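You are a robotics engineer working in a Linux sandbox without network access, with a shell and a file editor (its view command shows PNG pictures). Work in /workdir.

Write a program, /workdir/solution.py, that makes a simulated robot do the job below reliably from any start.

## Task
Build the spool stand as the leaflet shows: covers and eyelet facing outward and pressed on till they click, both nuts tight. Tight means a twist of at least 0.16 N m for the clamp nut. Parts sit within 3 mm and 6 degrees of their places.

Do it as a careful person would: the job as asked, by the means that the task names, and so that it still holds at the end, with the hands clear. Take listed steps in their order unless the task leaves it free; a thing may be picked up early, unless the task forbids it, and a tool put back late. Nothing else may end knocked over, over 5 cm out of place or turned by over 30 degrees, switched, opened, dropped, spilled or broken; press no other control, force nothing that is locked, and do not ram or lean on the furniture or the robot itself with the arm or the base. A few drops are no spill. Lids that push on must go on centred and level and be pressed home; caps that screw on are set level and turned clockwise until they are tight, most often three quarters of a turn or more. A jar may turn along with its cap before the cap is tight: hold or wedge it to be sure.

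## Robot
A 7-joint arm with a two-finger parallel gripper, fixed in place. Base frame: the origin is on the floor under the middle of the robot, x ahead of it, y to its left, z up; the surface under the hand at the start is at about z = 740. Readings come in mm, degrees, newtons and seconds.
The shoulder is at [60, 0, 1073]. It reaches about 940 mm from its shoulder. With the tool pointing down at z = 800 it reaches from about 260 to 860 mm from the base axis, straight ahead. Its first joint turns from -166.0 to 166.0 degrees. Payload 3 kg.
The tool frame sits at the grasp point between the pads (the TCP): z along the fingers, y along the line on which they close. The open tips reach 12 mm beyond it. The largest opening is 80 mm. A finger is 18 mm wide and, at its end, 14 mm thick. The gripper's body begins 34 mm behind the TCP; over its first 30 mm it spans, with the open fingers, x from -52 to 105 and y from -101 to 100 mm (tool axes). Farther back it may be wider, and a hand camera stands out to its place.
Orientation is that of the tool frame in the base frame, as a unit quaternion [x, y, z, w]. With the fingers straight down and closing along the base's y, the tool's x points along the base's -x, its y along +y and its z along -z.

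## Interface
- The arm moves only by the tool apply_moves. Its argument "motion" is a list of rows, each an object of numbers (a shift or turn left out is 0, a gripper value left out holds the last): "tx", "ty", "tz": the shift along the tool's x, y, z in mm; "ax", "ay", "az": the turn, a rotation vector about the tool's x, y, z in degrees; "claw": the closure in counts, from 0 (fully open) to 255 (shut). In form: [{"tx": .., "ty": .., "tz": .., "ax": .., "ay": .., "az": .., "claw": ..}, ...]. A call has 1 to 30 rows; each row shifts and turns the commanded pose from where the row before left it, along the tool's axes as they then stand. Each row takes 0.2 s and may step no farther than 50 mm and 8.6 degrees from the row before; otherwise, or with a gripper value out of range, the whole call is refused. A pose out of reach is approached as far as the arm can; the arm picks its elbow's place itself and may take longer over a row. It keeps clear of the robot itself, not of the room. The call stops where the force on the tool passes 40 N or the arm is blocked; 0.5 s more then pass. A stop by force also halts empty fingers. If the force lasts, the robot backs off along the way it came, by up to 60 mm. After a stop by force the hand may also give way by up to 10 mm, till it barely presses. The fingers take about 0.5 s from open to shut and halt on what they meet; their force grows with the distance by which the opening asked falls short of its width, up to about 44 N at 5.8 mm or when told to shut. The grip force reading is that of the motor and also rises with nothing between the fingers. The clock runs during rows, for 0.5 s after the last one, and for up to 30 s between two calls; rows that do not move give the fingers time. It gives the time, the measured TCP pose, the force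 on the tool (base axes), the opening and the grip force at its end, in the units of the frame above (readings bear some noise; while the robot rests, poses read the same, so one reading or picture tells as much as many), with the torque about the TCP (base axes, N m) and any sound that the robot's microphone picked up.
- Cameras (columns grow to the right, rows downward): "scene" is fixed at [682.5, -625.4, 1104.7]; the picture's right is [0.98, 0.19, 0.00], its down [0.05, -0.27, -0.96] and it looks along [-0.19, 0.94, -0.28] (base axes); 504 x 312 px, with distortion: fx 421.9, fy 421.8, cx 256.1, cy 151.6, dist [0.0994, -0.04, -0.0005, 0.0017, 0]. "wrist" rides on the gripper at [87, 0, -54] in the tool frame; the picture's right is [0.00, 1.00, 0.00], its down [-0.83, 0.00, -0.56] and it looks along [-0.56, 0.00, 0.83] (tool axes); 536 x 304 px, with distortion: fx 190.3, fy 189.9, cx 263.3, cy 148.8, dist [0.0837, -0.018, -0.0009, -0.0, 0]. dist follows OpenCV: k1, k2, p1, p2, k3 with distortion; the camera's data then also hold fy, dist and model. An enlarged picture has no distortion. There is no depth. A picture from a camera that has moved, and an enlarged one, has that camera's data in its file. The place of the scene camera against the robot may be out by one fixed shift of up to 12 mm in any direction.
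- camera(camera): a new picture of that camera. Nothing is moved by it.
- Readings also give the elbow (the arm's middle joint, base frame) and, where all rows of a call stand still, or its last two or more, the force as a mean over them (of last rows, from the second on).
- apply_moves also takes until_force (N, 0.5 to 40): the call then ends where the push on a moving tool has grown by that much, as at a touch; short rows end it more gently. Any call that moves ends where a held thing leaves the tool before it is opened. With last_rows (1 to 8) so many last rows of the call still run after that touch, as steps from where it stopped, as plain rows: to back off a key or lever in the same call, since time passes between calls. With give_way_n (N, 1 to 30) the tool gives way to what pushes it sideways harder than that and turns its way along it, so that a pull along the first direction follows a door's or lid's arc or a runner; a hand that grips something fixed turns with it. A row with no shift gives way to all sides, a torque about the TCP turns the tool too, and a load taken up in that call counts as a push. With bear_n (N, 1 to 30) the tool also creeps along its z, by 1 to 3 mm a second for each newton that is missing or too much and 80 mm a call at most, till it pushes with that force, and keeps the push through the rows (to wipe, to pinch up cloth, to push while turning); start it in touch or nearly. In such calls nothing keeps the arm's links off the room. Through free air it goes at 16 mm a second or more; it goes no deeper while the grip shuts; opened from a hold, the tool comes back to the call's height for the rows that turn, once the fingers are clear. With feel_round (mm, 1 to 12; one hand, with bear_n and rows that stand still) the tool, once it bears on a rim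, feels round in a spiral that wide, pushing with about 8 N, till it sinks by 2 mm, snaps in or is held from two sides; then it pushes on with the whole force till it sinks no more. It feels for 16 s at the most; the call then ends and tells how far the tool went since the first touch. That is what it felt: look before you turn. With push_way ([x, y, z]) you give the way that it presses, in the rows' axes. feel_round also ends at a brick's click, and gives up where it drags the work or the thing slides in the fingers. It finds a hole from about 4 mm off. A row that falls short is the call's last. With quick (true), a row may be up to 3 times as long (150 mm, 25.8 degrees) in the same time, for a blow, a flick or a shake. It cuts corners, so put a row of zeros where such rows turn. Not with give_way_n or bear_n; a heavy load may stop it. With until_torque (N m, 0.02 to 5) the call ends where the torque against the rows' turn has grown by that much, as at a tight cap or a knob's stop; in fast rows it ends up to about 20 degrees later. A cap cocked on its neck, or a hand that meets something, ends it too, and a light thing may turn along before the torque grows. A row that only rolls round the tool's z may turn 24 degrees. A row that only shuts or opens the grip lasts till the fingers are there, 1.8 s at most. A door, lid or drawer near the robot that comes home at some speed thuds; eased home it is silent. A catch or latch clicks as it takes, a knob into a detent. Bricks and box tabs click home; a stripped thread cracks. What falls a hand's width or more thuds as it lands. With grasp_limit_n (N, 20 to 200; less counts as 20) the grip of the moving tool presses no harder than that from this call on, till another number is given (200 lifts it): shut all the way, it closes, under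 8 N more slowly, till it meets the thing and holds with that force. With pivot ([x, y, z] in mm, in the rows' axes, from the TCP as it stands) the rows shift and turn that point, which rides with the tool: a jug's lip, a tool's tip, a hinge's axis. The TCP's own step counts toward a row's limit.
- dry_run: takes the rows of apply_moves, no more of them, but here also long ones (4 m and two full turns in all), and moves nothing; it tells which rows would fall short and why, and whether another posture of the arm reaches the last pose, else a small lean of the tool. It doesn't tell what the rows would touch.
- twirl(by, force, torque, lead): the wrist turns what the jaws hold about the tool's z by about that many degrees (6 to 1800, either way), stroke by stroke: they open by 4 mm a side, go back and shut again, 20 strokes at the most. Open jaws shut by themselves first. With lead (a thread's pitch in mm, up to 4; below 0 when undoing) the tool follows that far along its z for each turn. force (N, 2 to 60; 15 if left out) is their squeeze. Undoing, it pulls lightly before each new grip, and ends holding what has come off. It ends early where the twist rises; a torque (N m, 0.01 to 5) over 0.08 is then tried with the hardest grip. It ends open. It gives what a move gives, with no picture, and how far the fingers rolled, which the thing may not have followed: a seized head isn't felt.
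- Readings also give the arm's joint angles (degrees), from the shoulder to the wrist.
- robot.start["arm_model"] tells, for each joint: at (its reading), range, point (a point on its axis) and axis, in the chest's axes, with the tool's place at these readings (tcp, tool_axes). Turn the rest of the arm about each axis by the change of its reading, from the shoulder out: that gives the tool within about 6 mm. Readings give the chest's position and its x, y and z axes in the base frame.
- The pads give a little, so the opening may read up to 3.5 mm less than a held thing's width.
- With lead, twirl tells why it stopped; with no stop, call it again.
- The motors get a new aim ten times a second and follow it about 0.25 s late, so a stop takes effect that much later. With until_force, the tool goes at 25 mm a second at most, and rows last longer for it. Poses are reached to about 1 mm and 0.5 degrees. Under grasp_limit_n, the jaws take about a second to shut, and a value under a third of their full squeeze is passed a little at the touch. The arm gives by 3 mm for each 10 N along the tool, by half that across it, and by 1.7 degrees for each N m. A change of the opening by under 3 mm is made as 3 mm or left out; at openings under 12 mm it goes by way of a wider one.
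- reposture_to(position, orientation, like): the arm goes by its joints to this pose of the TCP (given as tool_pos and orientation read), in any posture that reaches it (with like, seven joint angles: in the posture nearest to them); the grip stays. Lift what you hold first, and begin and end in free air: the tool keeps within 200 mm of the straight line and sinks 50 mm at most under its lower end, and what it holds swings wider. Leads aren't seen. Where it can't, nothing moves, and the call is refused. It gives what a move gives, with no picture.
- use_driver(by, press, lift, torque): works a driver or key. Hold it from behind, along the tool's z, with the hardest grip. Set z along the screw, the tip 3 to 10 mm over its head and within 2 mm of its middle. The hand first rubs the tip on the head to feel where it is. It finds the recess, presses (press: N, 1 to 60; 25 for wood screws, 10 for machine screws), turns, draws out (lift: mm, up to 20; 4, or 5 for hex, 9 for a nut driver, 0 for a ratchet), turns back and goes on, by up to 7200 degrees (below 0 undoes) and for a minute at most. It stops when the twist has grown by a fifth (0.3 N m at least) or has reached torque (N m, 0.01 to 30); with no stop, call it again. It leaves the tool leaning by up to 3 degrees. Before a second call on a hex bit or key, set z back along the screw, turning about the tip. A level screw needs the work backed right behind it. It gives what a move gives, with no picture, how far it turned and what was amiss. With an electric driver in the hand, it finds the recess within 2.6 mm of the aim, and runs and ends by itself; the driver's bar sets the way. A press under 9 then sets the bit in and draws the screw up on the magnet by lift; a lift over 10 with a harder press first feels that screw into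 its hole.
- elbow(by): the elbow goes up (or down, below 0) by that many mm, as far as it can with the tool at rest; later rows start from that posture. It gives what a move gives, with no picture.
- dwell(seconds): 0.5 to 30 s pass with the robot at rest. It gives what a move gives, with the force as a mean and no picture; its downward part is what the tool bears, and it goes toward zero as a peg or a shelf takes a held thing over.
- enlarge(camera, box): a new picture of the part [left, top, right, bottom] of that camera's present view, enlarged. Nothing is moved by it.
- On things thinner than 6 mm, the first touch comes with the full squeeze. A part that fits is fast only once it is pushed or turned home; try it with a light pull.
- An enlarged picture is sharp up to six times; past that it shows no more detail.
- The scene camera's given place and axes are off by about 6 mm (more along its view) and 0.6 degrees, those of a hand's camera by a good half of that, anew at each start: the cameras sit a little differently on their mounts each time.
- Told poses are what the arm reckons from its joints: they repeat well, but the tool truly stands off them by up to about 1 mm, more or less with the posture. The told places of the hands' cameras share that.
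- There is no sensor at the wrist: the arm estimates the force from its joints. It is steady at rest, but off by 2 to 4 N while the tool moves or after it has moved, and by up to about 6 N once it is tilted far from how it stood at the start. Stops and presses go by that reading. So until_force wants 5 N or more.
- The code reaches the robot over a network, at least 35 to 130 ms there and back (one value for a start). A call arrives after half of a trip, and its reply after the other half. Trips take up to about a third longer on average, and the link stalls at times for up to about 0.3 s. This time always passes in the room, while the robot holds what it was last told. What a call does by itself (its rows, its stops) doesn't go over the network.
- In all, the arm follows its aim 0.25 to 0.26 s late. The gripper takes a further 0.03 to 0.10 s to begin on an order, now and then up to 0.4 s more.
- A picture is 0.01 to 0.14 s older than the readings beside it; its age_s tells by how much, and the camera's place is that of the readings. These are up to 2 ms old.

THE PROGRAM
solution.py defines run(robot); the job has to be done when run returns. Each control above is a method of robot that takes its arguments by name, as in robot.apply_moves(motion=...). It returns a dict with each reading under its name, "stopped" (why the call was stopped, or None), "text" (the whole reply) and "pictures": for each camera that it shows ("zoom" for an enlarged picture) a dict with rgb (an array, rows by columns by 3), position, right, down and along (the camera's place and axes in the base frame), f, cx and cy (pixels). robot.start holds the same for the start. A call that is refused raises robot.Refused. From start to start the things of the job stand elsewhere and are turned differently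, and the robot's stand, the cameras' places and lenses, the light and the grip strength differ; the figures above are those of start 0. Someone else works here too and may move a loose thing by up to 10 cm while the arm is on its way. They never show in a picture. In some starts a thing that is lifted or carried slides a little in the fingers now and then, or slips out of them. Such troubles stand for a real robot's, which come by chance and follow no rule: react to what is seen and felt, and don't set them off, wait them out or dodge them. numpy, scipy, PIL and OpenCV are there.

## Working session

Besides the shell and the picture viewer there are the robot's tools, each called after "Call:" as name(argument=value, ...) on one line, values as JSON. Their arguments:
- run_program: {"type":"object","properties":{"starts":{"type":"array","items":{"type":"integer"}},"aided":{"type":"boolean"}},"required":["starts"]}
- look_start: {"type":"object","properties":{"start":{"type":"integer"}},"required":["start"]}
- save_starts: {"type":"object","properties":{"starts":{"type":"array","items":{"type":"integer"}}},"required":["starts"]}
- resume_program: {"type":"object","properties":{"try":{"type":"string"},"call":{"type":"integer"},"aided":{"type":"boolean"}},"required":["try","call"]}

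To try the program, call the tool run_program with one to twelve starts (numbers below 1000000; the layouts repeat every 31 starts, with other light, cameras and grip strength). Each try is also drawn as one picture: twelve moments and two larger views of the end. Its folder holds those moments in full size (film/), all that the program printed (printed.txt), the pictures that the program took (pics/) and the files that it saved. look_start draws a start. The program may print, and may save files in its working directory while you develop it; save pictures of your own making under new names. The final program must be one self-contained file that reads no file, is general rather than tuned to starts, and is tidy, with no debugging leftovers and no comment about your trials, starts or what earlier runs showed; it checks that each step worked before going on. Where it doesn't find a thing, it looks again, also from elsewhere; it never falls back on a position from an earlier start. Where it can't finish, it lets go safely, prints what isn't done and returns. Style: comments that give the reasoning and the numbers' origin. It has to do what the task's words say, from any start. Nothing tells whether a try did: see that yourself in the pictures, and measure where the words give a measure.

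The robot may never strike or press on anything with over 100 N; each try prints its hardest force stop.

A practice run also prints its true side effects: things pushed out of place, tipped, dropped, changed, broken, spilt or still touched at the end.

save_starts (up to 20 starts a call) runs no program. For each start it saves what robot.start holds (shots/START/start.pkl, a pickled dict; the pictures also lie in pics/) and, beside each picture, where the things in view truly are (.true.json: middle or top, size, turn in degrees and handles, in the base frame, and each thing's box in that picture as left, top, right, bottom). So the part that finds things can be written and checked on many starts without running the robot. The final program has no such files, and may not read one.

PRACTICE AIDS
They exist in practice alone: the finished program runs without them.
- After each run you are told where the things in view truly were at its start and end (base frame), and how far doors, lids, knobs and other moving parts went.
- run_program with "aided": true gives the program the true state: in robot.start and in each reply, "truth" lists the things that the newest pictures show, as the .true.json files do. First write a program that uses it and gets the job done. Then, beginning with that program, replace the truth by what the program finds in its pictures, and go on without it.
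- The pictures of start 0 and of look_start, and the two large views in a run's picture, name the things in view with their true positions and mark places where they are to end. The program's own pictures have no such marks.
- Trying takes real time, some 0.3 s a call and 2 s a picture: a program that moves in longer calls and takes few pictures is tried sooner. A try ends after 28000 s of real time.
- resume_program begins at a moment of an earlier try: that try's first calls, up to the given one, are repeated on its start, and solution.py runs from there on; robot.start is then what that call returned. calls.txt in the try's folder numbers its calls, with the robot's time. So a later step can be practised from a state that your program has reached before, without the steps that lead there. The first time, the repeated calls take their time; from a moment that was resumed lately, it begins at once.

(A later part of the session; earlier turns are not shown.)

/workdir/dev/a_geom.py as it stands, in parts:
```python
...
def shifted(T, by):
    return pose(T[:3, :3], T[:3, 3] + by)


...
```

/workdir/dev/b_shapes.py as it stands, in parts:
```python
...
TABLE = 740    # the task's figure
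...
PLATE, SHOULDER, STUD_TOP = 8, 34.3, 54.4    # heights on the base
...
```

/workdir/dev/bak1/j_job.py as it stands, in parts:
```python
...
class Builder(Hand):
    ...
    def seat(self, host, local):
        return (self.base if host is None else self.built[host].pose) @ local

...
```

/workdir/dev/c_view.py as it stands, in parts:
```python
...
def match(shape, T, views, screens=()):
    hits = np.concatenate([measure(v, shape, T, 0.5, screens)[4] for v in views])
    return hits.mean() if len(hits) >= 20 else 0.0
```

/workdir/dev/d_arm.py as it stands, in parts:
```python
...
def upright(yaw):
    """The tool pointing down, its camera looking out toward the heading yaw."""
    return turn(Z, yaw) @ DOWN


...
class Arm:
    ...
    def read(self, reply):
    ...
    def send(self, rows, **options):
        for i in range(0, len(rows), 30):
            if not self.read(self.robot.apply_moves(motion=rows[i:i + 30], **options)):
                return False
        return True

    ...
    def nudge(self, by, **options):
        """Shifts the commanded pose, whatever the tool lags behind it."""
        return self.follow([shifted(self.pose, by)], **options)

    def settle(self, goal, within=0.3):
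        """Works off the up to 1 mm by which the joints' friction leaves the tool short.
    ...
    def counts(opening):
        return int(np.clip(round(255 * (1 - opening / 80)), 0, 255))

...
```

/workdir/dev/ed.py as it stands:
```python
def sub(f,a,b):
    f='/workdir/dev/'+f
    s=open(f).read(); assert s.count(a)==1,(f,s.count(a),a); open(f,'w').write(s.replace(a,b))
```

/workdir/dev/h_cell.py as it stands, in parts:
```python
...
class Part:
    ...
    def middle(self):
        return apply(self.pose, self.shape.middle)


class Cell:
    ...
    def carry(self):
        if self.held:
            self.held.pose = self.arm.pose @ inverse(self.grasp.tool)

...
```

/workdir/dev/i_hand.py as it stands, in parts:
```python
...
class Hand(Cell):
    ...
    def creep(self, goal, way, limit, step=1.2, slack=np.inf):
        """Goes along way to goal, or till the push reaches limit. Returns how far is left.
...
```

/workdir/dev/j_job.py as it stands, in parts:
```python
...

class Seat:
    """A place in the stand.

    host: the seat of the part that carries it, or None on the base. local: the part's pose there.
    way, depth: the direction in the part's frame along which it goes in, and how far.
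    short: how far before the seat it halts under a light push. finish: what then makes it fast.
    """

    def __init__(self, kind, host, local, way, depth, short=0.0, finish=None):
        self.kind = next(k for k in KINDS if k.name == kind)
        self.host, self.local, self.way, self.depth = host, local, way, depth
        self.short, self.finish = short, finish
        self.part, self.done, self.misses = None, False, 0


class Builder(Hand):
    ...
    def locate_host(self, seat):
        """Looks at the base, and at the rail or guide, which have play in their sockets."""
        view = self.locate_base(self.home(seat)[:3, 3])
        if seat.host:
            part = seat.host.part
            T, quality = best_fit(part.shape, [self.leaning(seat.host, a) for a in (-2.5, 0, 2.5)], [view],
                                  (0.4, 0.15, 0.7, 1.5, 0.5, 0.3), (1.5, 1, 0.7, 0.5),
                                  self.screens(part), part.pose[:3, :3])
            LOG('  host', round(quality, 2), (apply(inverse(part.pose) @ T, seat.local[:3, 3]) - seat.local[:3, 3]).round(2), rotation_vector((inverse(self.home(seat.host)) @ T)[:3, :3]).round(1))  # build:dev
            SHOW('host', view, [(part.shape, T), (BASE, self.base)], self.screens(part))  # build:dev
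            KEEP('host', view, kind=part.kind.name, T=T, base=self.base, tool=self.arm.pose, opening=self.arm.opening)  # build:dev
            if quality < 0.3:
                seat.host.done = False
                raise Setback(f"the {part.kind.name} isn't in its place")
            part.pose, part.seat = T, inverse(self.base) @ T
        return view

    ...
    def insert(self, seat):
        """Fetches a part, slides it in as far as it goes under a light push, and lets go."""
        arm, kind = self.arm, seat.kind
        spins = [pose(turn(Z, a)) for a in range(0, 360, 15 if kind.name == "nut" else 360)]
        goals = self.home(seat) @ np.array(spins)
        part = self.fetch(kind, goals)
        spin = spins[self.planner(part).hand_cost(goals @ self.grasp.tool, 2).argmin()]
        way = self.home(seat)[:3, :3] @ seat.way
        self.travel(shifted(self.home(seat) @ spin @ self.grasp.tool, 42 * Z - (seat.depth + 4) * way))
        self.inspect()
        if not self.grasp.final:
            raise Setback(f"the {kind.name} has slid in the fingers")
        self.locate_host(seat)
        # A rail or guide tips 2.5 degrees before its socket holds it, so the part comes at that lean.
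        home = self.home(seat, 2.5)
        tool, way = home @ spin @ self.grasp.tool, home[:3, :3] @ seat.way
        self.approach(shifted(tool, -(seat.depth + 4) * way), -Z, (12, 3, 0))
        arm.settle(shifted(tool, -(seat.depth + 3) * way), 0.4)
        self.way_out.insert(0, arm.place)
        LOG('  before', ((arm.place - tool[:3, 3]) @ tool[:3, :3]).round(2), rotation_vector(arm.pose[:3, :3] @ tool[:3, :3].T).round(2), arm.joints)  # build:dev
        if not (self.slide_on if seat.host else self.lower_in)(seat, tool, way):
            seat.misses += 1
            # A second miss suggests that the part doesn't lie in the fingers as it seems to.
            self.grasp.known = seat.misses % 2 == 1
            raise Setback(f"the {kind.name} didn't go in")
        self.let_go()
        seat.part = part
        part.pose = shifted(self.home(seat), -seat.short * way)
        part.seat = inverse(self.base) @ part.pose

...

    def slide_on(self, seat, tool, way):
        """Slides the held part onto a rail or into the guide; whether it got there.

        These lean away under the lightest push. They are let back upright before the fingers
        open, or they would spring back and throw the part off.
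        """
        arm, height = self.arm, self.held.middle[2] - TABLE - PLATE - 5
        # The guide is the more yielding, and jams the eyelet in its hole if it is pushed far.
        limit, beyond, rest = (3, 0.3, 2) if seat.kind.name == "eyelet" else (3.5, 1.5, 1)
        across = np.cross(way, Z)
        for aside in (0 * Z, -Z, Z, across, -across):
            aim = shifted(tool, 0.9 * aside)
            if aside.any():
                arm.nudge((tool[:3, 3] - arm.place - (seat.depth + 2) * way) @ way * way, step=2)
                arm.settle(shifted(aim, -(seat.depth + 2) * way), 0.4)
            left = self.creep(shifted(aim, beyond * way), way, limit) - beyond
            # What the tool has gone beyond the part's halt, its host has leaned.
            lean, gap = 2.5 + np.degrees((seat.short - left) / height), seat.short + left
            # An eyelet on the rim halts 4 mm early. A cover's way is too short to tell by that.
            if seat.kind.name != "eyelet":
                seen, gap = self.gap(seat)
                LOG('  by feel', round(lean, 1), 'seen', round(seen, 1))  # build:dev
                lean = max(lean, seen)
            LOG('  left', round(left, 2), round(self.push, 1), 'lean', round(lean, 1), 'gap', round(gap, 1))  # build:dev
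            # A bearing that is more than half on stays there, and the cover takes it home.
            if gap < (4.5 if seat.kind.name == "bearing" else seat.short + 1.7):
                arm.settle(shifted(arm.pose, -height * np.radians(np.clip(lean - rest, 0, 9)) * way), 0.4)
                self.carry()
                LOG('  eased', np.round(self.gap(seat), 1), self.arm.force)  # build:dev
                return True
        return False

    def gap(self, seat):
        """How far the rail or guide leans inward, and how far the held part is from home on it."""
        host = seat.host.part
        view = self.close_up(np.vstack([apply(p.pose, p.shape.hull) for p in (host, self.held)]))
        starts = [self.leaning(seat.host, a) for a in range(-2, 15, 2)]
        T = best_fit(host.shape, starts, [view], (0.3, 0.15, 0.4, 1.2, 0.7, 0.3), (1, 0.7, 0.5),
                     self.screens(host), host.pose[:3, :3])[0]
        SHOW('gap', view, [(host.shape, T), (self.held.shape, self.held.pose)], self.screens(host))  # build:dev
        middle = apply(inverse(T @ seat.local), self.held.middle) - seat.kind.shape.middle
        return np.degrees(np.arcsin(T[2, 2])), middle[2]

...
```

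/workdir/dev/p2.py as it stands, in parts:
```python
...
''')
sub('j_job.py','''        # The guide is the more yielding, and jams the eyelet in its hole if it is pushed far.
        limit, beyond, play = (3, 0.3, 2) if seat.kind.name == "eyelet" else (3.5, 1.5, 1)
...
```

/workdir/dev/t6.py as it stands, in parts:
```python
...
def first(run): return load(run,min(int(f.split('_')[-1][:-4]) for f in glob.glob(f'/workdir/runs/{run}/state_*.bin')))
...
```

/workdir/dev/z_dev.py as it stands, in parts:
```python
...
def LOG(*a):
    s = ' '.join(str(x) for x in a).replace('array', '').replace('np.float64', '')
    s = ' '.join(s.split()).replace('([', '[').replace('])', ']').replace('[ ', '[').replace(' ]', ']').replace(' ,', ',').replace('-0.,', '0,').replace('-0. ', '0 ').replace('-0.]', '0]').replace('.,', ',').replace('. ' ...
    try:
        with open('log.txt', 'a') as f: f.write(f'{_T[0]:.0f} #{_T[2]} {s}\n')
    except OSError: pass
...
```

```bash
cd /workdir/dev; cat i_hand.py
```

```text
from h_cell import *  # build:drop


# ---------------------------------------------------------------- picking up and setting down

GIVE = 0.4    # mm by which the arm gives for each newton, measured by pressing on a board


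class Hand(Cell):
    """Takes parts, carries them and sets them down, and gets out again when that goes wrong."""

    def __init__(self, robot):
        super().__init__(robot)
        self.way_out = []    # the places that lead out of the tight place the fingers are in
        self.push = 0

    def planner(self, part=None):
        return Planner(self.arm.reach, self.heights(part), self.rests, self.boards)

    # ---- careful moves

    def approach(self, goal, way, legs):
        """Comes to goal along way, halting at these distances before it.

        Joints that keep turning one way lag evenly, so each leg makes up for the one before.
        """
        self.way_out.insert(0, self.arm.place)
        for left in legs:
            self.move([shifted(goal, -left * way)], step=4, until_force=9)

    def creep(self, goal, way, limit, step=1.2, slack=np.inf):
        """Goes along way to goal, or till the push reaches limit. Returns how far is left.

        The force is only read at rest, since it is off by up to 4 N while the arm moves.
        A push from the side shifts the aim, so that a part in a bore isn't strained. A part
        that bears on a rim with more than slack to go is rubbed round in widening circles.
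        """
        arm, aim = self.arm, goal[:3, 3].copy()
        arm.nudge(0.5 * way, still=3)
        zero, push, radii = arm.force, 0, [0.7, 1.0, 1.3, 1.7, 2.2]
        for _ in range(50):
            left = (aim - arm.place) @ way
            miss = aim - arm.place - left * way
            if left > slack and push > 2.8 and radii:
                LOG('   wiggle', round(left, 1), round(push, 1))  # build:dev
                self.rub(way, radii.pop(0), max(0, push - 3.5) * 0.25)
            elif left < 0.3 or push > limit:
                break
            else:
                arm.nudge(min(step, left + 0.3) * way + 0.3 * miss, still=3)
            self.check_hold()
            push = (zero - arm.force) @ way
            aside = arm.force - zero + push * way
            if np.linalg.norm(aside) > 1.8:
                aim += 0.07 * aside
            TRACE('   .', round((aim - arm.place) @ way, 1), miss.round(1), round(push, 1), aside.round(1))  # build:dev
        self.carry()
        self.push = push
        return (aim - arm.place) @ way

    def rub(self, way, radius, back=0.0):
        arm = self.arm
        ring = circle((0, 0, 0), radius, 10) @ axes(x=np.cross(way, arm.pose[:3, 1]), z=way).T
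        arm.follow([shifted(arm.pose, p - back * way) for p in [0 * way, *ring, ring[0], 0 * way]],
                   still=3)

    def ease(self, way):
        """Takes off all but 1 N of the push. Across the tool the arm gives half as much."""
        if self.push > 1.5:
            give = GIVE * (0.5 + 0.5 * abs(way @ self.arm.pose[:3, 2]))
            self.arm.nudge(-way * (self.push - 1) * give, still=1)
        self.carry()

    def get_out(self):
        """Goes back the way it came, giving up a leg on which something holds it."""
        for place in self.way_out:
            self.arm.nudge(place - self.arm.place, step=5, until_force=12)
        self.way_out = []
        self.carry()

    # ---- holding

    def check_hold(self):
        if self.held and not self.grasp.fits(self.arm.opening):
            raise Setback(f"the {self.held.kind.name} has slipped")

    def pick(self, part, T, grasp):
        """Takes a part as it lies at T, unless a last look shows that it needs a new plan."""
        arm = self.arm
        self.travel(stand_off(T @ grasp.tool), min(80, grasp.opening + 14))
        if not (self.locate(part) or self.locate(part, 22)):
            self.phantoms += [part.middle] * bool(part.views)
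            return self.forget(part)
        part.pose = min(part.kind.twins(part.pose), key=lambda P: swing(P, T))
        if np.linalg.norm(part.middle - apply(T, part.shape.middle)) > 5 or swing(part.pose, T) > 12:
            return
        if part.kind.round and abs(T[2, 2]) > 0.7:
            spin = signed_angle(part.pose[:3, 0], T[:3, 0], part.pose[:3, 2])
            part.pose = part.pose @ pose(turn(Z, spin))
        if np.isinf(self.planner(part).cost(part.pose[None], grasp, slack=1.5, risk=0)[0]):
            return
        tool = part.pose @ grasp.tool
        part.views, part.perch = [], part.pose
        part.shunned.append(grasp)
        self.move([shifted(tool, 8 * Z - 18 * tool[:3, 2])], step=8, opening=grasp.opening)
        self.approach(tool, tool[:3, 2], (19, 15, 11, 5, 0))
        if np.linalg.norm(arm.place - tool[:3, 3]) > 1.3:
            self.move([tool], step=4, until_force=9)
        if np.linalg.norm(arm.place - tool[:3, 3]) > 1.8:
            raise Setback(f"the fingers met something at the {part.kind.name}")
        slip = inverse(tool) @ arm.pose
        arm.jaws(0)
        LOG('  grip', round(arm.opening - grasp.width, 1), arm.reply['grasp_force'], slip[:3, 3].round(2), rotation_vector(slip[:3, :3]).round(1), arm.force, arm.joints)  # build:dev
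        if not grasp.known and arm.opening > 3:
            grasp.width = arm.opening + 1
        if not grasp.fits(arm.opening):
            arm.jaws(max(grasp.opening, arm.opening + 5))
            # After two misses the part is looked for anew, and a likeness here counts for less.
            if len(part.shunned) > 1:
                self.phantoms.append(part.middle)
                self.forget(part)
            raise Setback(f"the fingers missed the {part.kind.name}")
        # The pads set the part square and midway between them; the rest of the error stays.
        slip = pose(turn(Y, rotation_vector(slip[:3, :3])[1]), slip[:3, 3] * (1, 0, 1))
        self.held, self.grasp = part, grasp.slid(grasp.tool @ slip)
        self.way_out = []
        part.shunned.pop()
        self.move([shifted(arm.pose, 10 * Z)], step=4)
        self.move([shifted(arm.pose, 20 * Z)], still=1)
        self.check_hold()

    def inspect(self):
        """Finds how the held part really lies in the fingers."""
        self.check_hold()
        part, tool = self.held, self.arm.pose
        view = self.close_up(apply(part.pose, part.shape.hull), 7)
        view.screens += [s for s in self.screens(part) if s[0] is not BASE and s[1][2, 3] < tool[2, 3]
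                         and np.linalg.norm(s[1][:3, 3] - tool[:3, 3]) < 90]
        KEEP('inspect', view, kind=part.kind.name, T=part.pose, tool=tool, opening=self.arm.opening)  # build:dev
        T, quality = in_fingers(part.shape, part.pose, tool, view)
        SHOW('inspect', view, [(part.shape, T)])  # build:dev
        if quality < 0.3:
            self.grasp.known = False
            raise Setback(f"can't make out the {part.kind.name} in the hand")
        self.grasp = self.grasp.slid(inverse(right_way_round(part.kind, T, view)) @ tool)
        self.carry()

    def let_go(self):
        """Opens just enough, waits for a round part to stop rocking, and draws the fingers back."""
        arm, opening = self.arm, self.grasp.opening
        self.carry()
        self.held = self.grasp = None
        arm.send([{"claw": arm.counts(opening)}] + [{"tz": 0}] * 5)
        back = arm.place - 20 * arm.pose[:3, 2]
        self.way_out = [back, back + 25 * Z]
        self.get_out()

    def put_down(self, target):
        part = self.held
        self.travel(shifted(target @ self.grasp.tool, 28 * Z))
        part.perch = target
        self.inspect()
        if np.isinf(self.planner(part).cost(target[None], self.grasp, slack=1.5)[0]):
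            LOG('  spot no longer suits')  # build:dev
            return
        tool = target @ self.grasp.tool
        self.approach(tool, -Z, (8, 2.5))
        self.creep(shifted(tool, -4 * Z), -Z, 2, 0.9)
        self.ease(-Z)
        LOG('  put', (part.pose[:3, 3] - target[:3, 3]).round(2), rotation_vector(part.pose[:3, :3] @ target[:3, :3].T).round(1), self.arm.joints)  # build:dev
        self.let_go()
        part.pose = shifted(target, (part.pose[:3, 3] - target[:3, 3]) * (1, 1, 0))

    def put_away(self):
        """Lowers the held part onto a board by feel, however it lies in the fingers."""
        part, meant = self.held, self.grasp.slid(self.grasp.intended)
        tool = self.planner(part).any_spot(part.kind, meant) @ meant.tool
        # A part that has swung round between the pads hangs lower by up to half its length.
        self.travel(shifted(tool, (15 + part.shape.radius) * Z))
        self.grasp.width = self.arm.opening + 1
        self.creep(shifted(tool, -1 * Z), -Z, 2, 1 + part.shape.radius / 50)
        self.ease(-Z)
        self.let_go()
        self.forget(part)

    def fetch(self, kind, goals):
        """Ends holding a part of the kind in a way that lets it be built in at one of the goals."""
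        if self.held and not (self.held.kind is kind and self.grasp.known):
            self.put_away()
        part = self.held
        for _ in range(12):
            if part not in self.parts:
                if kind in self.last_seen or not self.loose(kind):
                    self.search(kind)
                if not self.loose(kind):
                    raise Setback(f"no {kind.name} in sight")
                # First one that hasn't been seen since it left the fingers, else the nearest.
                part = min(self.loose(kind), key=lambda p: (
                    len(p.shunned), bool(p.views), np.linalg.norm(p.middle - goals[0][:3, 3])))
            try:
                cost, T, grasp, onward = self.planner(part).plan(kind, part.pose, goals, part.shunned,
                                                                 self.grasp)
            except Setback:
                # The part may lie otherwise than it seemed to.
                if self.held:
                    self.grasp.known = False
                else:
                    self.forget(part)
                raise
            LOG(' plan', kind.name, round(cost, 1), 'w', grasp.width, 'tcp', grasp.tool[:3, 3].round(1), 'z', grasp.tool[:3, 2].round(2), 'cam', (T @ grasp.tool)[2, 0].round(2), 'to', None if onward is None else (onward[:3, 3].round(), onward[2, :3].round()))  # build:dev
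            if not self.held:
                self.pick(part, T, grasp)
            if self.held and onward is None:
                return part
            if self.held and self.grasp.known:
                self.put_down(onward)
            elif self.held:
                self.put_away()
        raise Setback(f"no good hold on the {kind.name}")

    def loose(self, kind):
        return [p for p in self.parts if p.kind is kind and p.seat is None]

    def recover(self):
        """After a setback: notes a part that has left the fingers, and gets them clear.

        If the hand was stopped by something, that may have been moved, so it looks there.
        """
        bumped, place = self.bumped, self.arm.place
        if self.held and self.arm.opening < 2:
            self.carry()
            part, self.held, self.grasp = self.held, None, None
            # One that was lost just over its perch most likely lies there; the next pick looks.
            if np.linalg.norm(part.middle - apply(part.perch, part.shape.middle)) < 45:
                part.pose = part.perch
            else:
                self.forget(part)
        elif self.held and not self.grasp.fits(self.arm.opening):
            self.grasp.known = False
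        elif not self.held and self.arm.opening > 2 and self.arm.reply["grasp_force"] > 5:
            self.arm.jaws(self.arm.opening + 7)
        self.get_out()
        self.bumped = False
        if bumped and self.parts:
            self.glance(place)
```

```bash
cd /workdir/runs; for x in "40 449" "40 472" "40 862" "40 887" "41 436" "41 592" "43 851" "46 546" "46 775" "45 244" "45 442"; do set -- $x; echo "== $x"; grep -n "" 039_start$1/trace.txt | grep -B4 -E "#$2 " | tail -5 | cut -c1-120;  grep -B6 -E "#$2 RIM" 039_start$1/log.txt | grep -E "host|before" | cut -c1-150; done
```

```text
== 40 449
68:622 #445    . 5.8 [ 0.  -0.  -0.4] -0.7 [-0.3  0.2 -1.4]
69:623 #446    . 4.5 [-0.3  0.2 -0.7] 0.6 [-1.2  0.7  1.4]
70:624 #447    . 4.1 [-0.5  0.3 -0.7] 1.3 [-0.6  0.3  1.4]
71:626 #448    . 2.6 [-0.4  0.2 -0.8] 1.8 [-1.5  0.9  1.8]
72:627 #449    . 2.0 [-0.4  0.2 -1. ] 3.2 [-1.4  0.8  2.9]
607 #430 host 0.83 [-0.03 -0.06 -0.21] [-1.1 1 0.3]
613 #436 before [10.27 0.15 -0.26] [-0.03 -0.05 0.04] [21.8 27 0.9 126.7 -4 27.6 -34.7]
== 40 472
73:646 #468    . 7.6 [-0.   0.   0.1] -0.9 [ 0.1 -0.   1.3]
74:647 #469    . 6.7 [-0.1  0.  -0.1] -0.7 [-0.   0.   1.6]
75:648 #470    . 5.7 [ 0.4 -0.2 -0.3] 0.7 [-0.9  0.5  4. ]
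76:650 #471    . 4.8 [ 0.1 -0.1 -0.3] 2.4 [-1.1  0.6  4.4]
77:651 #472    . 3.4 [-0.1  0.1 -0.1] 3.2 [-0.8  0.5  4.3]
632 #454 host 0.83 [-0.16 0.13 -0.27] [-0.4 0.9 0.3]
641 #463 before [10.45 0.08 0.22] [-0.08 -0.02 -0.07] [21.1 27.1 1.6 126.5 -4.6 27.6 -34.1]
== 40 862
150:1029 #823    . -0.8 [-0.4  0.2 -0. ] 4.1 [-0.2  0.3  4.5]
151:1066 #859    . 7.1 [-0.3  0.2 -0.3] -0.4 [-0.1  0.1  0.6]
152:1067 #860    . 6.2 [-0.3  0.2 -0.5] 0.4 [ 0.1 -0.1  2.9]
153:1069 #861    . 5.0 [ 0.1 -0.  -0.4] 1.7 [-1.   0.6  3.4]
154:1070 #862    . 4.3 [-0.3  0.2 -0.3] 3.3 [-0.3  0.2  4.8]
1054 #847 host 0.81 [0.05 -0.02 0.1] [-0.5 0.9 0.2]
1059 #851 before [9.84 -0.16 0.32] [0 0.02 0.1] [18 27.5 4.6 125.5 -8.3 29.6 -31.5]
== 40 887
154:1070 #862    . 4.3 [-0.3  0.2 -0.3] 3.3 [-0.3  0.2  4.8]
155:1091 #884    . 7.6 [-0.2  0.1  0.1] 1.1 [-0.5  0.3 -0.2]
156:1092 #885    . 6.3 [-0.4  0.2 -0.1] 1.3 [-0.3  0.1  0.7]
157:1093 #886    . 5.1 [-0.5  0.3 -0.3] 2.5 [ 0.7 -0.4  2.7]
158:1095 #887    . 4.3 [-0.2  0.1 -0.4] 3.3 [ 0.8 -0.4  2.7]
1075 #867 host 0.81 [-0.22 -0.02 -0.24] [-0.4 0.9 0.2]
1084 #876 before [10.63 0.58 -0.02] [0.3 -0.09 -0.12] [17 27.3 5.4 126.3 -8.3 28.6 -31.4]
== 41 436
60:601 #432    . 6.5 [-0.4 -0.5 -0.3] 0.6 [-1.  -1.2  4.6]
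61:603 #433    . 5.2 [-0.5 -0.6 -0.1] 2.2 [-0.8 -1.   3.8]
62:604 #434    . 4.5 [-0.3 -0.4 -0.4] 2.3 [-0.3 -0.4  5.1]
63:605 #435    . 3.8 [-0.2 -0.2  0.1] 2.4 [-0.3 -0.4  5.3]
64:607 #436    . 3.1 [-0.1 -0.2  0.3] 3.2 [-0.3 -0.4  5.2]
583 #414 host 0.81 [-0.15 -0.09 -0.07] [1.1 -0.7 -0.1]
592 #423 before [9.38 0.21 0.55] [-0.11 0.25 0.16] [-0.4 43.1 41.9 114.9 -35.5 38.1 102.3]
== 41 592
102:817 #588    . 7.1 [-0.  -0.1  0.2] 1.7 [0.3 0.4 0.5]
103:818 #589    . 6.3 [ 0.1  0.1 -0.1] 2.0 [-0.1 -0.2  2.2]
104:820 #590    . 5.5 [-0.1 -0.1 -0.4] 1.9 [-0.6 -0.7  2.7]
105:821 #591    . 4.8 [-0.1 -0.1 -0.2] 2.8 [0.1 0.1 2.6]
106:822 #592    . 3.7 [ 0.2  0.2 -0.5] 3.1 [-0.9 -1.1  2. ]
804 #577 host 0.82 [0.03 0.06 -0.16] [0.9 -0.3 -0.1]
810 #581 before [10.18 -0.38 0.11] [0.22 0.11 -0.01] [-2.5 44.4 44.9 114.9 -43.9 40.1 108.6]
== 43 851
135:1112 #847    . 7.1 [-0.2  0.2 -0.1] 0.2 [-0.1  0.1 -0.1]
136:1114 #848    . 5.8 [ 0.2 -0.1 -0.2] 0.5 [-0.3  0.3  1.1]
137:1115 #849    . 4.6 [-0.1  0.1 -0.5] 1.8 [-0.4  0.4  3.1]
138:1117 #850    . 3.6 [ 0.  -0.  -0.3] 2.9 [-0.8  0.7  3.3]
139:1118 #851    . 2.8 [-0.1  0.1 -0.4] 3.8 [-1.   0.9  3.1]
1058 #800 before [9.94 -0.06 -0.07] [0.21 0.06 0.06] [-17.3 33.2 43 130.3 -43.5 33.9 10.3]
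1097 #833 host 0.86 [-0.01 -0.01 0.09] [-0.5 -0.3 0]
1107 #842 before [10.42 -0.45 -0.25] [0.3 -0.1 -0.26] [-16.7 32.8 42.5 130.3 -42.9 33.9 10.3]
== 46 546
82:728 #507    . 1.1 [-0.   0.  -0.1] 3.6 [-0.7  0.6  1.4]
83:768 #543    . 7.6 [-0.2  0.2 -0.1] 0.1 [-0.1  0.1 -0.3]
84:770 #544    . 5.7 [ 0.2 -0.2  0.2] 0.9 [-0.3  0.3  0.5]
85:771 #545    . 5.2 [-0.2  0.2 -0.1] 1.8 [-0.   0.   2.1]
86:772 #546    . 5.2 [ 0.3 -0.3 -0.4] 5.2 [-0.7  0.7  1.9]
754 #531 host 0.84 [0.11 0.01 0.08] [0.5 -0.3 -0.1]
760 #535 before [-9.86 0.21 -0.14] [0.18 -0.03 0.24] [27.9 46.4 6.4 91.4 -6.5 40 -6.7]
== 46 775
120:1000 #736    . 2.1 [-0.3  0.3 -0.2] 1.4 [ 0.7 -0.9  1.7]
121:1001 #737    . 1.8 [-0.  0. -0.] 3.9 [ 0.3 -0.3  0.9]
122:1040 #773    . 7.0 [ 0.1 -0.1 -0.2] -0.2 [ 0.5 -0.6  0.5]
123:1042 #774    . 5.9 [ 0.5 -0.5 -0.2] 0.5 [ 0.4 -0.5  1.9]
124:1043 #775    . 5.8 [ 0.1 -0.2 -0.6] 3.6 [ 0.  -0.   1.9]
1027 #761 host 0.82 [0.43 0.02 -0.06] [0.9 0.1 -0.2]
1033 #765 before [-10.4 -0.01 -0.16] [-0.31 0.08 -0.19] [34.8 46.2 -1.4 91.3 1.6 40.2 -11.5]
== 45 244
33:407 #240    . 8.1 [ 0.1 -0.2  0.1] -0.7 [ 0.9 -1.1 -0.3]
34:409 #241    . 7.1 [ 0.1 -0.2 -0. ] 0.1 [ 0.8 -1.   0.1]
35:410 #242    . 5.6 [-0.4  0.4 -0.5] 1.2 [ 1.  -1.2  2.4]
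36:411 #243    . 4.3 [-0.  -0.  -0.7] 2.0 [ 1.  -1.1  2.5]
37:413 #244    . 3.4 [-0.  -0.  -0.9] 3.1 [ 0.8 -0.7  5.4]
356 #191 before [10.17 0.22 0.06] [0.15 0.19 0.28] [22.7 35 19.7 114.8 -18.7 35.6 16.4]
390 #223 host 0.84 [0.2 0.13 0] [-0.6 -0.3 -0.1]
400 #232 before [10.51 -0.79 -0.35] [-0.31 0.12 -0.22] [23.4 35.1 19.3 113.6 -17.8 38 16.2]
== 45 442
73:652 #438    . 7.7 [ 0.  -0.  -0.2] 0.6 [-0.7  0.9 -1.1]
74:654 #439    . 6.6 [-0.   0.  -0.3] 1.9 [ 0.1 -0.2 -1. ]
75:655 #440    . 5.4 [-0.1  0.1 -0.6] 2.5 [-0.   0.1  1.1]
76:657 #441    . 5.1 [ 0.2 -0.3 -0.9] 2.8 [-0.7  0.9  1. ]
77:658 #442    . 4.0 [ 0.  -0.1 -1. ] 4.4 [0.  0.2 3.3]
644 #431 host 0.85 [0.02 -0.02 0] [-0.6 -0.7 -0.1]
649 #435 before [10.18 -0.04 0.14] [-0.07 -0.05 0] [24 34.7 18.6 114.6 -17.7 35.8 16.6]
```

```bash
cd /workdir/dev; cat d_arm.py; grep -n -i -A14 "^EYELET\|^GUIDE" b_shapes.py | head -60
```

```text
from b_shapes import *  # build:drop


# ---------------------------------------------------------------- the arm

DOWN = np.diag([-1.0, 1, -1])


class Setback(Exception):
    """A move didn't go as planned; the step looks again and begins anew."""


def upright(yaw):
    """The tool pointing down, its camera looking out toward the heading yaw."""
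    return turn(Z, yaw) @ DOWN


def lean_and_yaw(R):
    """Splits an orientation into a lean from the vertical (rotation vector) and a yaw."""
    axis = np.cross(-Z, R[:, 2])
    lean = axis * angle_between(-Z, R[:, 2]) / max(np.linalg.norm(axis), 1e-9)
    return lean, heading(-(turn(lean, -1) @ R)[:, 0])


def signed_angle(a, b, about):
    return np.degrees(np.arctan2((np.cross(a, b) * about).sum(-1), (a * b).sum(-1)))


class Reach:
    """How the arm stands, elbow up, at many tool poses at once; sizes from its told model."""

    def __init__(self, start):
        model = start["arm_model"]
        chest = pose(np.array(start["chest axes"]).T, start["chest position"])
        points, hinges = apply(chest, model["point"]), unit(model["axis"]) @ chest[:3, :3].T
        tool = chest @ pose(np.array(model["tool_axes"]).T, model["tcp"])
        self.shoulder, elbow, wrist = points[1], points[3], points[5]
        self.upper, self.fore = (np.linalg.norm(elbow - p) for p in (self.shoulder, wrist))
        self.crank = np.radians(angle_between(wrist - elbow, hinges[4]))
        self.length = (tool[:3, 3] - wrist) @ tool[:3, 2]
        self.offset = np.linalg.norm(np.cross(tool[:3, 3] - wrist, tool[:3, 2]))
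        # The last joint's angle is counted from the middle of its range.
        self.roll_middle, self.roll_limit = np.mean(model["range"][6]), np.ptp(model["range"][6]) / 2
        self.roll_zero = (model["at"][6] - self.roll_middle
                          - signed_angle(hinges[5], tool[:3, 1], tool[:3, 2]))

    def posture(self, poses):
        """The length that the arm has to spare, and the angles of the wrist's three joints."""
        z, y = poses[:, :3, 2], poses[:, :3, 1]
        hub = poses[:, :3, 3] - self.length * z - self.shoulder
        forearm = unit(hub * (1, 1, 0))
        for _ in range(6):
            hinge = unit(np.cross(forearm, z) + 1e-9)
            wrist = hub - self.offset * np.cross(z, hinge)
            far, out = np.linalg.norm(wrist, axis=1), unit(wrist * (1, 1, 0))
            corner = (far ** 2 + self.fore ** 2 - self.upper ** 2) / (2 * far * self.fore)
            slope = np.arcsin(wrist[:, 2] / far) - np.arccos(np.clip(corner, -1, 1)) - self.crank
            forearm = unit(forearm + 2 * (out * np.cos(slope)[:, None] + np.outer(np.sin(slope), Z)))
        return (self.upper + self.fore - far, signed_angle(np.cross(Z, out), hinge, forearm),
                signed_angle(forearm, z, hinge), wrap(self.roll_zero + signed_angle(hinge, y, z)))

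    def strain(self, poses):
        """0 for easy poses, 1 at a limit: arm straight or folded, wrist straight or wound up."""
        spare, twist, bend, roll = self.posture(np.reshape(poses, (-1, 4, 4)))
        return np.max([1 - (spare - 4) / 60, 1 - (spare - 4) / 15, (spare - 330) / 70,
                       (abs(twist) - 50) / 50, 1 - (bend - 14) / 20,
                       1 - (self.roll_limit - 12 - abs(roll)) / 25, 0 * spare], axis=0)


class Arm:
    """Moves the tool and keeps its newest readings."""

    def __init__(self, robot):
        self.robot = robot
        self.reach = Reach(robot.start)
        self.clicks = 0
        self.read(robot.start)

    def read(self, reply):
        self.reply = reply
        self.pose = pose(Rotation.from_quat(reply["orientation"]).as_matrix(), reply["tool_pos"])
        self.force = np.array(reply["ft_force"])
        self.torque = np.array(reply["wrist_torque"])
        self.joints = np.array(reply["joint angles"])
        self.opening = reply["opening"]
        self.clicks += any(word in str(reply.get("heard")) for word in ("snap", "click"))
        NOTE(reply)  # build:dev
        return not reply["stopped"]

    @property
    def place(self):
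        return self.pose[:3, 3]

    def send(self, rows, **options):
        for i in range(0, len(rows), 30):
            if not self.read(self.robot.apply_moves(motion=rows[i:i + 30], **options)):
                return False
        return True

    def follow(self, poses, step=45.0, opening=None, still=0, **options):
        """Goes through the poses in straight legs; False where the move was stopped.

        The rows are steps from the measured pose, so they also make up for its last error.
        """
        rows, here = [], self.pose
        for goal in poses:
            shift = goal[:3, 3] - here[:3, 3]
            spin = rotation_vector(here[:3, :3].T @ goal[:3, :3])
            n = max(1, int(np.ceil(max(np.linalg.norm(shift) / step, np.linalg.norm(spin) / 8.3))))
            for k in range(n):
                local = (here[:3, :3] @ turn(spin, k / n)).T @ shift
                rows.append(dict(zip(("tx", "ty", "tz", "ax", "ay", "az"),
                                     map(float, np.r_[local, spin] / n))))
            here = goal
        if opening is not None:
            rows[0]["claw"] = self.counts(opening)
        return self.send(rows + [{"tz": 0}] * still, **options)

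    def nudge(self, by, **options):
        """Shifts the commanded pose, whatever the tool lags behind it."""
        return self.follow([shifted(self.pose, by)], **options)

    def settle(self, goal, within=0.3):
        """Works off the up to 1 mm by which the joints' friction leaves the tool short.

        Full corrections only swing it from side to side, so each is a part of the error.
        """
        for share in (0.8, 0.6, 0.6, 0.5, 0.5, 0.5):
            shift = goal[:3, 3] - self.place
            spin = rotation_vector(goal[:3, :3] @ self.pose[:3, :3].T)
            if np.linalg.norm(shift) < within and np.linalg.norm(spin) < within:
                break
            self.follow([pose(turn(spin, share) @ self.pose[:3, :3], self.place + share * shift)])

    @staticmethod
    def counts(opening):
        return int(np.clip(round(255 * (1 - opening / 80)), 0, 255))

    def jaws(self, opening, **options):
        self.send([{"claw": self.counts(opening)}], **options)
        return self.opening

    def sweep(self, start, goal, bow=0):
        """Poses from start to goal that turn the wrist the way round that its last joint allows.

        bow: how far the way curves in toward the robot.
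        """
        (lean0, yaw0), (lean1, yaw1) = (lean_and_yaw(T[:3, :3]) for T in (start, goal))
        rolls = self.reach.posture(np.array([start, goal]))[3]
        now = self.joints[6] - self.reach.roll_middle
        rolls[0] = now + wrap(rolls[0] - now)
        a, b = (T[:3, 3] - self.reach.shoulder for T in (start, goal))
        needed = wrap(heading(b) - heading(a)) - (rolls[1] - rolls[0])
        spin = needed + wrap(yaw1 - yaw0 - needed)
        n = int(np.ceil(max((np.linalg.norm(b - a) + 3 * bow) / 40, 0.5,
                            np.hypot(spin, np.linalg.norm(lean1 - lean0)) / 7.9)))
        return [pose(turn(lean0 + (lean1 - lean0) * t, 1) @ upright(yaw0 + spin * t),
                     start[:3, 3] + (b - a) * t - level(a + b) * bow * np.sin(np.pi * t) ** 0.5)
                for t in np.arange(1, n + 1) / (n + 1e-9)]
def NOTE(r): pass  # build:drop
59:GUIDE = Shape([box((-8, 8), (0.3, 12), (0.1, 10)), box((-10.9, 10.9), (12, 36), (0.1, 10))],
60-              [(0, 45, 11.9, 0.1, 9.85)], [(0, 45, 6.2, 10), (0, 45, 2, 0)], step=1.3)
61:GUIDE_MOUTH = Shape([box((-10.9, 10.9), (12, 57), (0.1, 9.9))], rings=[(0, 45, 6.2, 10)], step=1,
62-                    skip=lambda p: p[:, 2] < 9.95)
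63:EYELET = Shape(rods=[(0, 0, 4.9, 0.3, 7.1), (0, 0, 7.93, 7.1, 15.8)],
64-               rings=[(0, 0, 3.46, 16)], step=1)
65-NUT = Shape(rods=[(0, 0, 7, 0, 3), (0, 0, 11.75, 3, 13)],
66-            rings=[(0, 0, 3.3, z) for z in (0, 13)], step=1)
67-NUT_HOLE = Shape(rods=[(0, 0, 11.75, 0.1, 12.9)], rings=[(0, 0, 3.3, z) for z in (0, 13)], step=0.7,
68-                 skip=lambda p: np.hypot(p[:, 0], p[:, 1]) > 4)
69-BEARING = Shape(rods=[(0, 0, 11, 0.25, 6.75)],
70-                rings=[(0, 0, r, z) for r in (9.26, 5.72) for z in (0, 7)], step=1)
71-BOARD = Shape([box((-130, 130), (-150, 150), (0, BOARD_THICK))], step=8)
72-LEAFLET = Shape([np.array([(x, y + d, z) for x in (-210, 210) for y, z in ((0, 0), (135, 265))
73-                           for d in (0, 2)])], step=8)
74-
75-# The hand in the tool frame: the figures of the data sheet, filled in from pictures of it.
76-TIP, PAD, FINGER = 12.4, 8.75, 14.7    # beyond the TCP; half the pad's width; the tip's thickness
77-PAD_OUTLINE = (PAD - 2.5, TIP), (PAD, TIP - 2.5), (PAD, -5.5)
```

```bash
cd /workdir/dev; cat > t23.py <<'E'
import glob,re,sys,collections,numpy as np
S=collections.defaultdict(list)
for d in sorted(glob.glob(f'/workdir/runs/{sys.argv[1]}_start*')):
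    tr=[]
    for l in open(d+'/trace.txt'):
        m=re.match(r'\d+ #(\d+)\s+\. (\S+) \[([^\]]*)\] (\S+) \[([^\]]*)\]',l)
        if m: tr.append((int(m[1]),float(m[2]),np.array(m[3].split(),float),float(m[4]),np.array(m[5].split(),float)))
    prev=0; row=[]
    for l in open(d+'/log.txt'):
        w=l.split()
        if ' before ' in l: prev=int(w[1][1:])
        if ' TRIAL ' in l or ' RIM ' in l:
            n=int(w[1][1:]); t=[x for x in tr if prev<=x[0]<=n]
            if not t: continue
            mid=[x for x in t if x[1]<5.5] or t[-1:]
            fz=np.mean([x[4][2] for x in mid]); mz=np.mean([x[2][2] for x in mid])
            S[int(w[3])].append((fz,mz,' RIM ' in l)); row.append(f"{w[3]}{'R' if ' RIM ' in l else ''}:{fz:.1f}")
    print(d[-2:],' '.join(row))
for v in sorted(S):
    a=np.array(S[v]); print(v,len(a),'Fz',np.percentile(a[:,0],[5,25,50,75,95]).round(1),'miss',np.percentile(a[:,1],[5,50,95]).round(2),'rim Fz',a[a[:,2]==1,0].round(1))
E
python3 t23.py 039; python3 t23.py 038 | tail -4;  python3 t23.py 037 | tail -6
```

```text
32 2:0.7 3:1.3 0:0.5 1:-1.0 2:0.3 3:0.5 0:1.0 1:0.6 2:2.7 3:2.6 0:-1.1 1:0.4 2:-0.6 3:-1.2
37 2:1.4 3:-0.0
39 3:1.9 0:0.5 1:-0.3 2:-0.7 3:0.0 0:0.5 1:-0.2 2:0.1 3:0.0 0:0.4 1:0.6 2:-0.3 3:1.5 0:0.6
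40 2:0.9 3:1.2 0:0.7 1:0.6 2:3.7 3R:1.9 3R:4.3 3:2.2 0:1.0 1:0.5 2:-0.8 3:0.4 0:1.1 1:1.5 2:2.1 3R:4.1 3R:2.7 3:2.5 0:-1.7 1:0.1 2:0.2 3:1.1 0:0.4
41 3:2.6 0:0.0 1:0.2 2:1.7 3R:4.8 3R:2.3
42 3:0.9 0:0.4 1:-0.1 2:-0.0 3:0.8 0:-0.7 1:0.6 2:1.1 3:0.9 0:-0.1 1:-0.6 2:0.2 3:0.4 0:-1.2 1:0.2 2:-0.6 3:0.6 0:-0.5 1:0.2 2:2.7
43 2:0.7 3:1.4 0:0.2 1:1.0 2:0.4 3:0.0 0:0.6 1:0.1 2:-0.4 3:-0.6 0:0.8 1:0.5 2R:5.5 2:4.2 3R:3.2 3:1.9 0:0.6 1:0.2 2:1.4 3:2.4 0:1.8
44 1:-0.9 2:1.5 3:-0.7 0:1.0 1:-1.8 2:0.8 3:0.6 0:-0.0 1:-1.4 2:1.3 3:-1.4 0:-0.9 1:-0.3 2:0.2 3:0.5 0:-1.7 1:1.1 2:-0.5 3:0.6 0:1.0
45 0:0.1 1R:4.0 1:2.5 2:2.8 3:0.1 0R:1.8 0:-0.4
46 0:0.2 1:0.9 2:-1.0 3:1.7 0:0.3 1:0.3 2:2.1 3R:2.0 3:1.6 0:2.7 1:0.3 2:0.4 3R:1.9 3:1.0 0R:1.4
0 35 Fz [-1.3 -0.1  0.4  0.9  1.8] miss [-0.44 -0.07  0.17] rim Fz [1.8 1.4]
1 30 Fz [-1.2 -0.2  0.3  0.6  2. ] miss [-0.39 -0.12  0.18] rim Fz [4.]
2 34 Fz [-0.7  0.   0.7  1.7  3.9] miss [-0.36 -0.15  0.2 ] rim Fz [5.6]
3 43 Fz [-0.7  0.4  1.2  2.1  4. ] miss [-0.59 -0.18  0.04] rim Fz [1.9 4.4 4.1 2.7 4.8 2.3 3.2 2.  1.9]
46 0:0.4 1:0.1 2:0.2 0:1.4 1:2.9 2:1.9 0:-0.3 1:0.6 2:1.0 0:-0.2 1:0.8 2:0.7
0 31 Fz [-0.6 -0.2  0.7  1.5  3. ] miss [-0.39 -0.07  0.1 ] rim Fz [0.6 2.1 0.4 3.4 3.8]
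1 29 Fz [-0.4  0.1  1.1  1.9  3.5] miss [-0.47 -0.12  0.08] rim Fz [1.8 3.8 3.2 4.2]
2 31 Fz [-0.5  0.4  1.   2.   3.9] miss [-0.38 -0.1   0.11] rim Fz [2.5 4.7 4.3 2.4]
41 3:2.7 0R:5.2 0:1.1 1R:3.8 1:1.8
42 3:-0.4 0:-0.6 1:0.7 2:0.7 3:0.8 0:0.2 1:1.5 2:0.6 3:1.7 0:-0.2 1:2.1 2:-0.4 3:0.7 0:0.0 1:-0.2 2:0.1
0 22 Fz [-0.6 -0.3  0.4  1.5  4. ] miss [-0.46 -0.17  0.18] rim Fz [4.1 2.7 1.6 5.2]
1 16 Fz [-1.  -0.2  0.8  1.7  2.5] miss [-0.52 -0.02  0.25] rim Fz [3.8]
2 20 Fz [-1.  -0.3  0.3  1.   2.9] miss [-0.17  0.01  0.27] rim Fz [-2.   1.6]
3 19 Fz [-0.9 -0.3  0.1  0.8  2.9] miss [-0.44  0.    0.19] rim Fz [4.2]
```

```bash
cd /workdir/dev; cat > /tmp/e.py <<'E'
from ed import sub
sub('j_job.py','''        # A rail or guide tips 2.5 degrees before its socket holds it, so the part comes at that lean.
        home = self.home(seat, 2.5)
''','''        # A rail tips a little before its socket holds it, so its parts come at that lean.
        home = self.home(seat, 0 if kind.name == "eyelet" else PLAY)
''')
sub('j_job.py','''        if not (self.slide_on if seat.host else self.lower_in)(seat, tool, way):
''','''        enter = self.plug_in if kind.name == "eyelet" else self.slide_on if seat.host else self.lower_in
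        if not enter(seat, tool, way):
''')
s=open('j_job.py').read()
a=s.index('    def slide_on('); b=s.index('    def gap(')
s=s[:a]+'''    def slide_on(self, seat, tool, way):
        """Slides the held part onto a rail; whether it got there.

        The rail leans away under the lightest push. It is let back upright before the fingers
        open, or it would spring back and throw the part off.
        """
        arm, height = self.arm, self.held.middle[2] - TABLE - PLATE - 5
        across = np.cross(way, Z)
        for aside in (0 * Z, -Z, Z, across, -across):
            aim = shifted(tool, 0.9 * aside)
            if aside.any():
                self.line_up(seat, aim, way)
            left = self.creep(shifted(aim, 1.5 * way), way, 3.5) - 1.5
            # What the tool has gone beyond the part's halt, the rail has leaned.
            felt = PLAY + np.degrees((seat.short - left) / height)
            seen, gap = self.gap(seat)
            LOG('  left', round(left, 2), round(self.push, 1), 'felt', round(felt, 1), 'seen', round(seen, 1), 'gap', round(gap, 1))  # build:dev
            # A bearing that is more than half on stays there, and the cover takes it home.
            if gap < (4.5 if seat.kind.name == "bearing" else seat.short + 1.7):
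                back = height * np.radians(np.clip(max(felt, seen) - 1, 0, 9))
                arm.settle(shifted(arm.pose, -back * way), 0.4)
                self.carry()
                LOG('  eased', np.round(self.gap(seat), 1), self.arm.force)  # build:dev
                return True
        return False

    def plug_in(self, seat, tool, way):
        """Slides the held eyelet into the guide as far as its catch; whether it got there.

        It fits so closely that the guide keeps whatever lean the eyelet has, and would throw it
        out on springing back. So it goes in level, and is let go with the guide drawn upright.
        """
        arm, height = self.arm, self.held.middle[2] - TABLE - PLATE - 5
        across = np.cross(way, Z)
        # Too high it merely lifts the guide a little, too low it jams, so the aim errs upward.
        for aside in (0 * Z, Z, -Z, across, -across):
            aim = shifted(tool, 0.6 * Z + 0.8 * aside)
            self.line_up(seat, aim, way)
            left = self.creep(shifted(aim, (height * np.radians(PLAY) - 0.3) * way), way, 3)
            LOG('  left', round(left, 2), round(self.push, 1), aside.round(1))  # build:dev
            if left < seat.short:
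                arm.settle(shifted(aim, -(seat.short + 0.2) * way - Z), 0.3)
                self.carry()
                # Squashed pads would flick it as they part, so the grip is slackened first.
                arm.send([{"claw": 255}] + [{"tz": 0}] * 4, grasp_limit_n=20)
                arm.send([{"claw": arm.counts(arm.opening + 3.2)}] + [{"tz": 0}] * 3)
                return True
        return False

    def line_up(self, seat, aim, way):
        """Draws the held part straight back out, and sets it before aim."""
        start = shifted(aim, -(seat.depth + 2) * way)
        self.arm.nudge((start[:3, 3] - self.arm.place) @ way * way, step=2)
        self.arm.settle(start, 0.4)

'''+s[b:]
s=s.replace('''class Seat:''','''PLAY = 2.5    # degrees by which a rail or the guide can tip either way in its socket


class Seat:''',1).replace('''steps

PLAY''','''steps

PLAY''')
s=s.replace("for a in (-2.5, 0, 2.5)], [view],\n                                  (0.4","for a in (-PLAY, 0, PLAY)],\n                                  [view], (0.4")
s=s.replace('"""How far the rail or guide leans inward, and how far the held part is from home on it."""','"""How far the rail leans inward, and how far the held part is from home on it."""')
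open('j_job.py','w').write(s)
sub('i_hand.py','''        arm.send([{"claw": arm.counts(opening)}] + [{"tz": 0}] * 5)
''','''        arm.send([{"claw": arm.counts(opening)}] + [{"tz": 0}] * 5, grasp_limit_n=200)
''')
E
python3 /tmp/e.py; grep -n "PLAY" *.py | grep -v "^e[0-9]\|^t" ; cat x0.py cfg.py e5.py mk.py; cat k_run.py
```

```text
def restore(robot):
    robot=Counting(robot); KIND={k.name:k for k in KINDS}
    if not STATE:
        start={k:v for k,v in robot.start.items() if k not in ('pictures','truth')}
        start['pictures']={'wrist':{**robot.start['pictures']['wrist'],'rgb':robot.start['pictures']['wrist']['rgb']*0}}
        _START[0]=start
        return robot,Builder(robot)
    S=pickle.loads(zlib.decompress(base64.b64decode(STATE))); start=_START[0]=S['start']; _T[2]=S['call']
    robot.start={**start,**{k:v for k,v in robot.start.items() if k!='pictures'}}
    c=Builder(robot)
    for n in 'mount grey boards base leaflet camera lens frame'.split(): setattr(c,n,S[n])
    c.fixed=Heights(S['fixed'].astype(np.float32)); c.rests=Heights(S['rests'].astype(np.float32))
    for n,T,seat in S['parts']:
        c.parts.append(Part(KIND[n],T)); c.parts[-1].seat=seat
    if 'built' in S: S['seats']=[(i,True) for i in S['built'].values()]
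    for s,(i,done) in zip(c.seats,S['seats']): s.part,s.done=None if i is None else c.parts[i],done
    c.last_seen={KIND[k]:v for k,v in S.get('last_seen',{}).items()}
    c.surveyed=True
    return robot,c
def truth(robot,c,name,near=70):
    r=robot.enlarge(camera='wrist',box=[130,50,400,204])
    return [(t['centre'],t['yaw'],t['tilt']) for t in r.get('truth',[]) if name in t['name'] and np.linalg.norm(np.array(t['centre'])-c.arm.place)<near]
LAST=13
STATE=''
def run(robot):
    import traceback
    robot,c=restore(robot)
    try:
        c.build()
        c.withdraw()
        LOG('DONE',round(time.time()-_T[1])); print('done')
    except Enough: pass
    except Exception as e:
        LOG(traceback.format_exc()[-700:]); print('failed',repr(e),[s.done for s in c.seats].index(False))
# mk.py LAST [run k]
import sys,base64,pickle,zlib,subprocess
last=int(sys.argv[1]); st=''
if len(sys.argv)>2:
    b=open(f'/workdir/runs/{sys.argv[2]}/state_{sys.argv[3]}.bin','rb').read(); st=base64.b64encode(b).decode()
    print('resume at call',pickle.loads(zlib.decompress(b))['call'])
open('/workdir/dev/cfg.py','w').write(f'LAST={last}\nSTATE={st!r}\n')
subprocess.run(['python3','/workdir/dev/build.py','cfg.py','x0.py','e5.py'])
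from j_job import *  # build:drop


def run(robot):
    builder = Builder(robot)
    try:
        builder.build()
    except Exception as trouble:
        print(f"Giving up: {trouble}")
    builder.withdraw()
    left = [seat.kind.name for seat in builder.seats if not seat.done]
    print("Not built in: " + ", ".join(left) if left else "The spool stand is built.")Traceback (most recent call last):
  File "/tmp/e.py", line 1, in <module>
    from ed import sub
ModuleNotFoundError: No module named 'ed'
```

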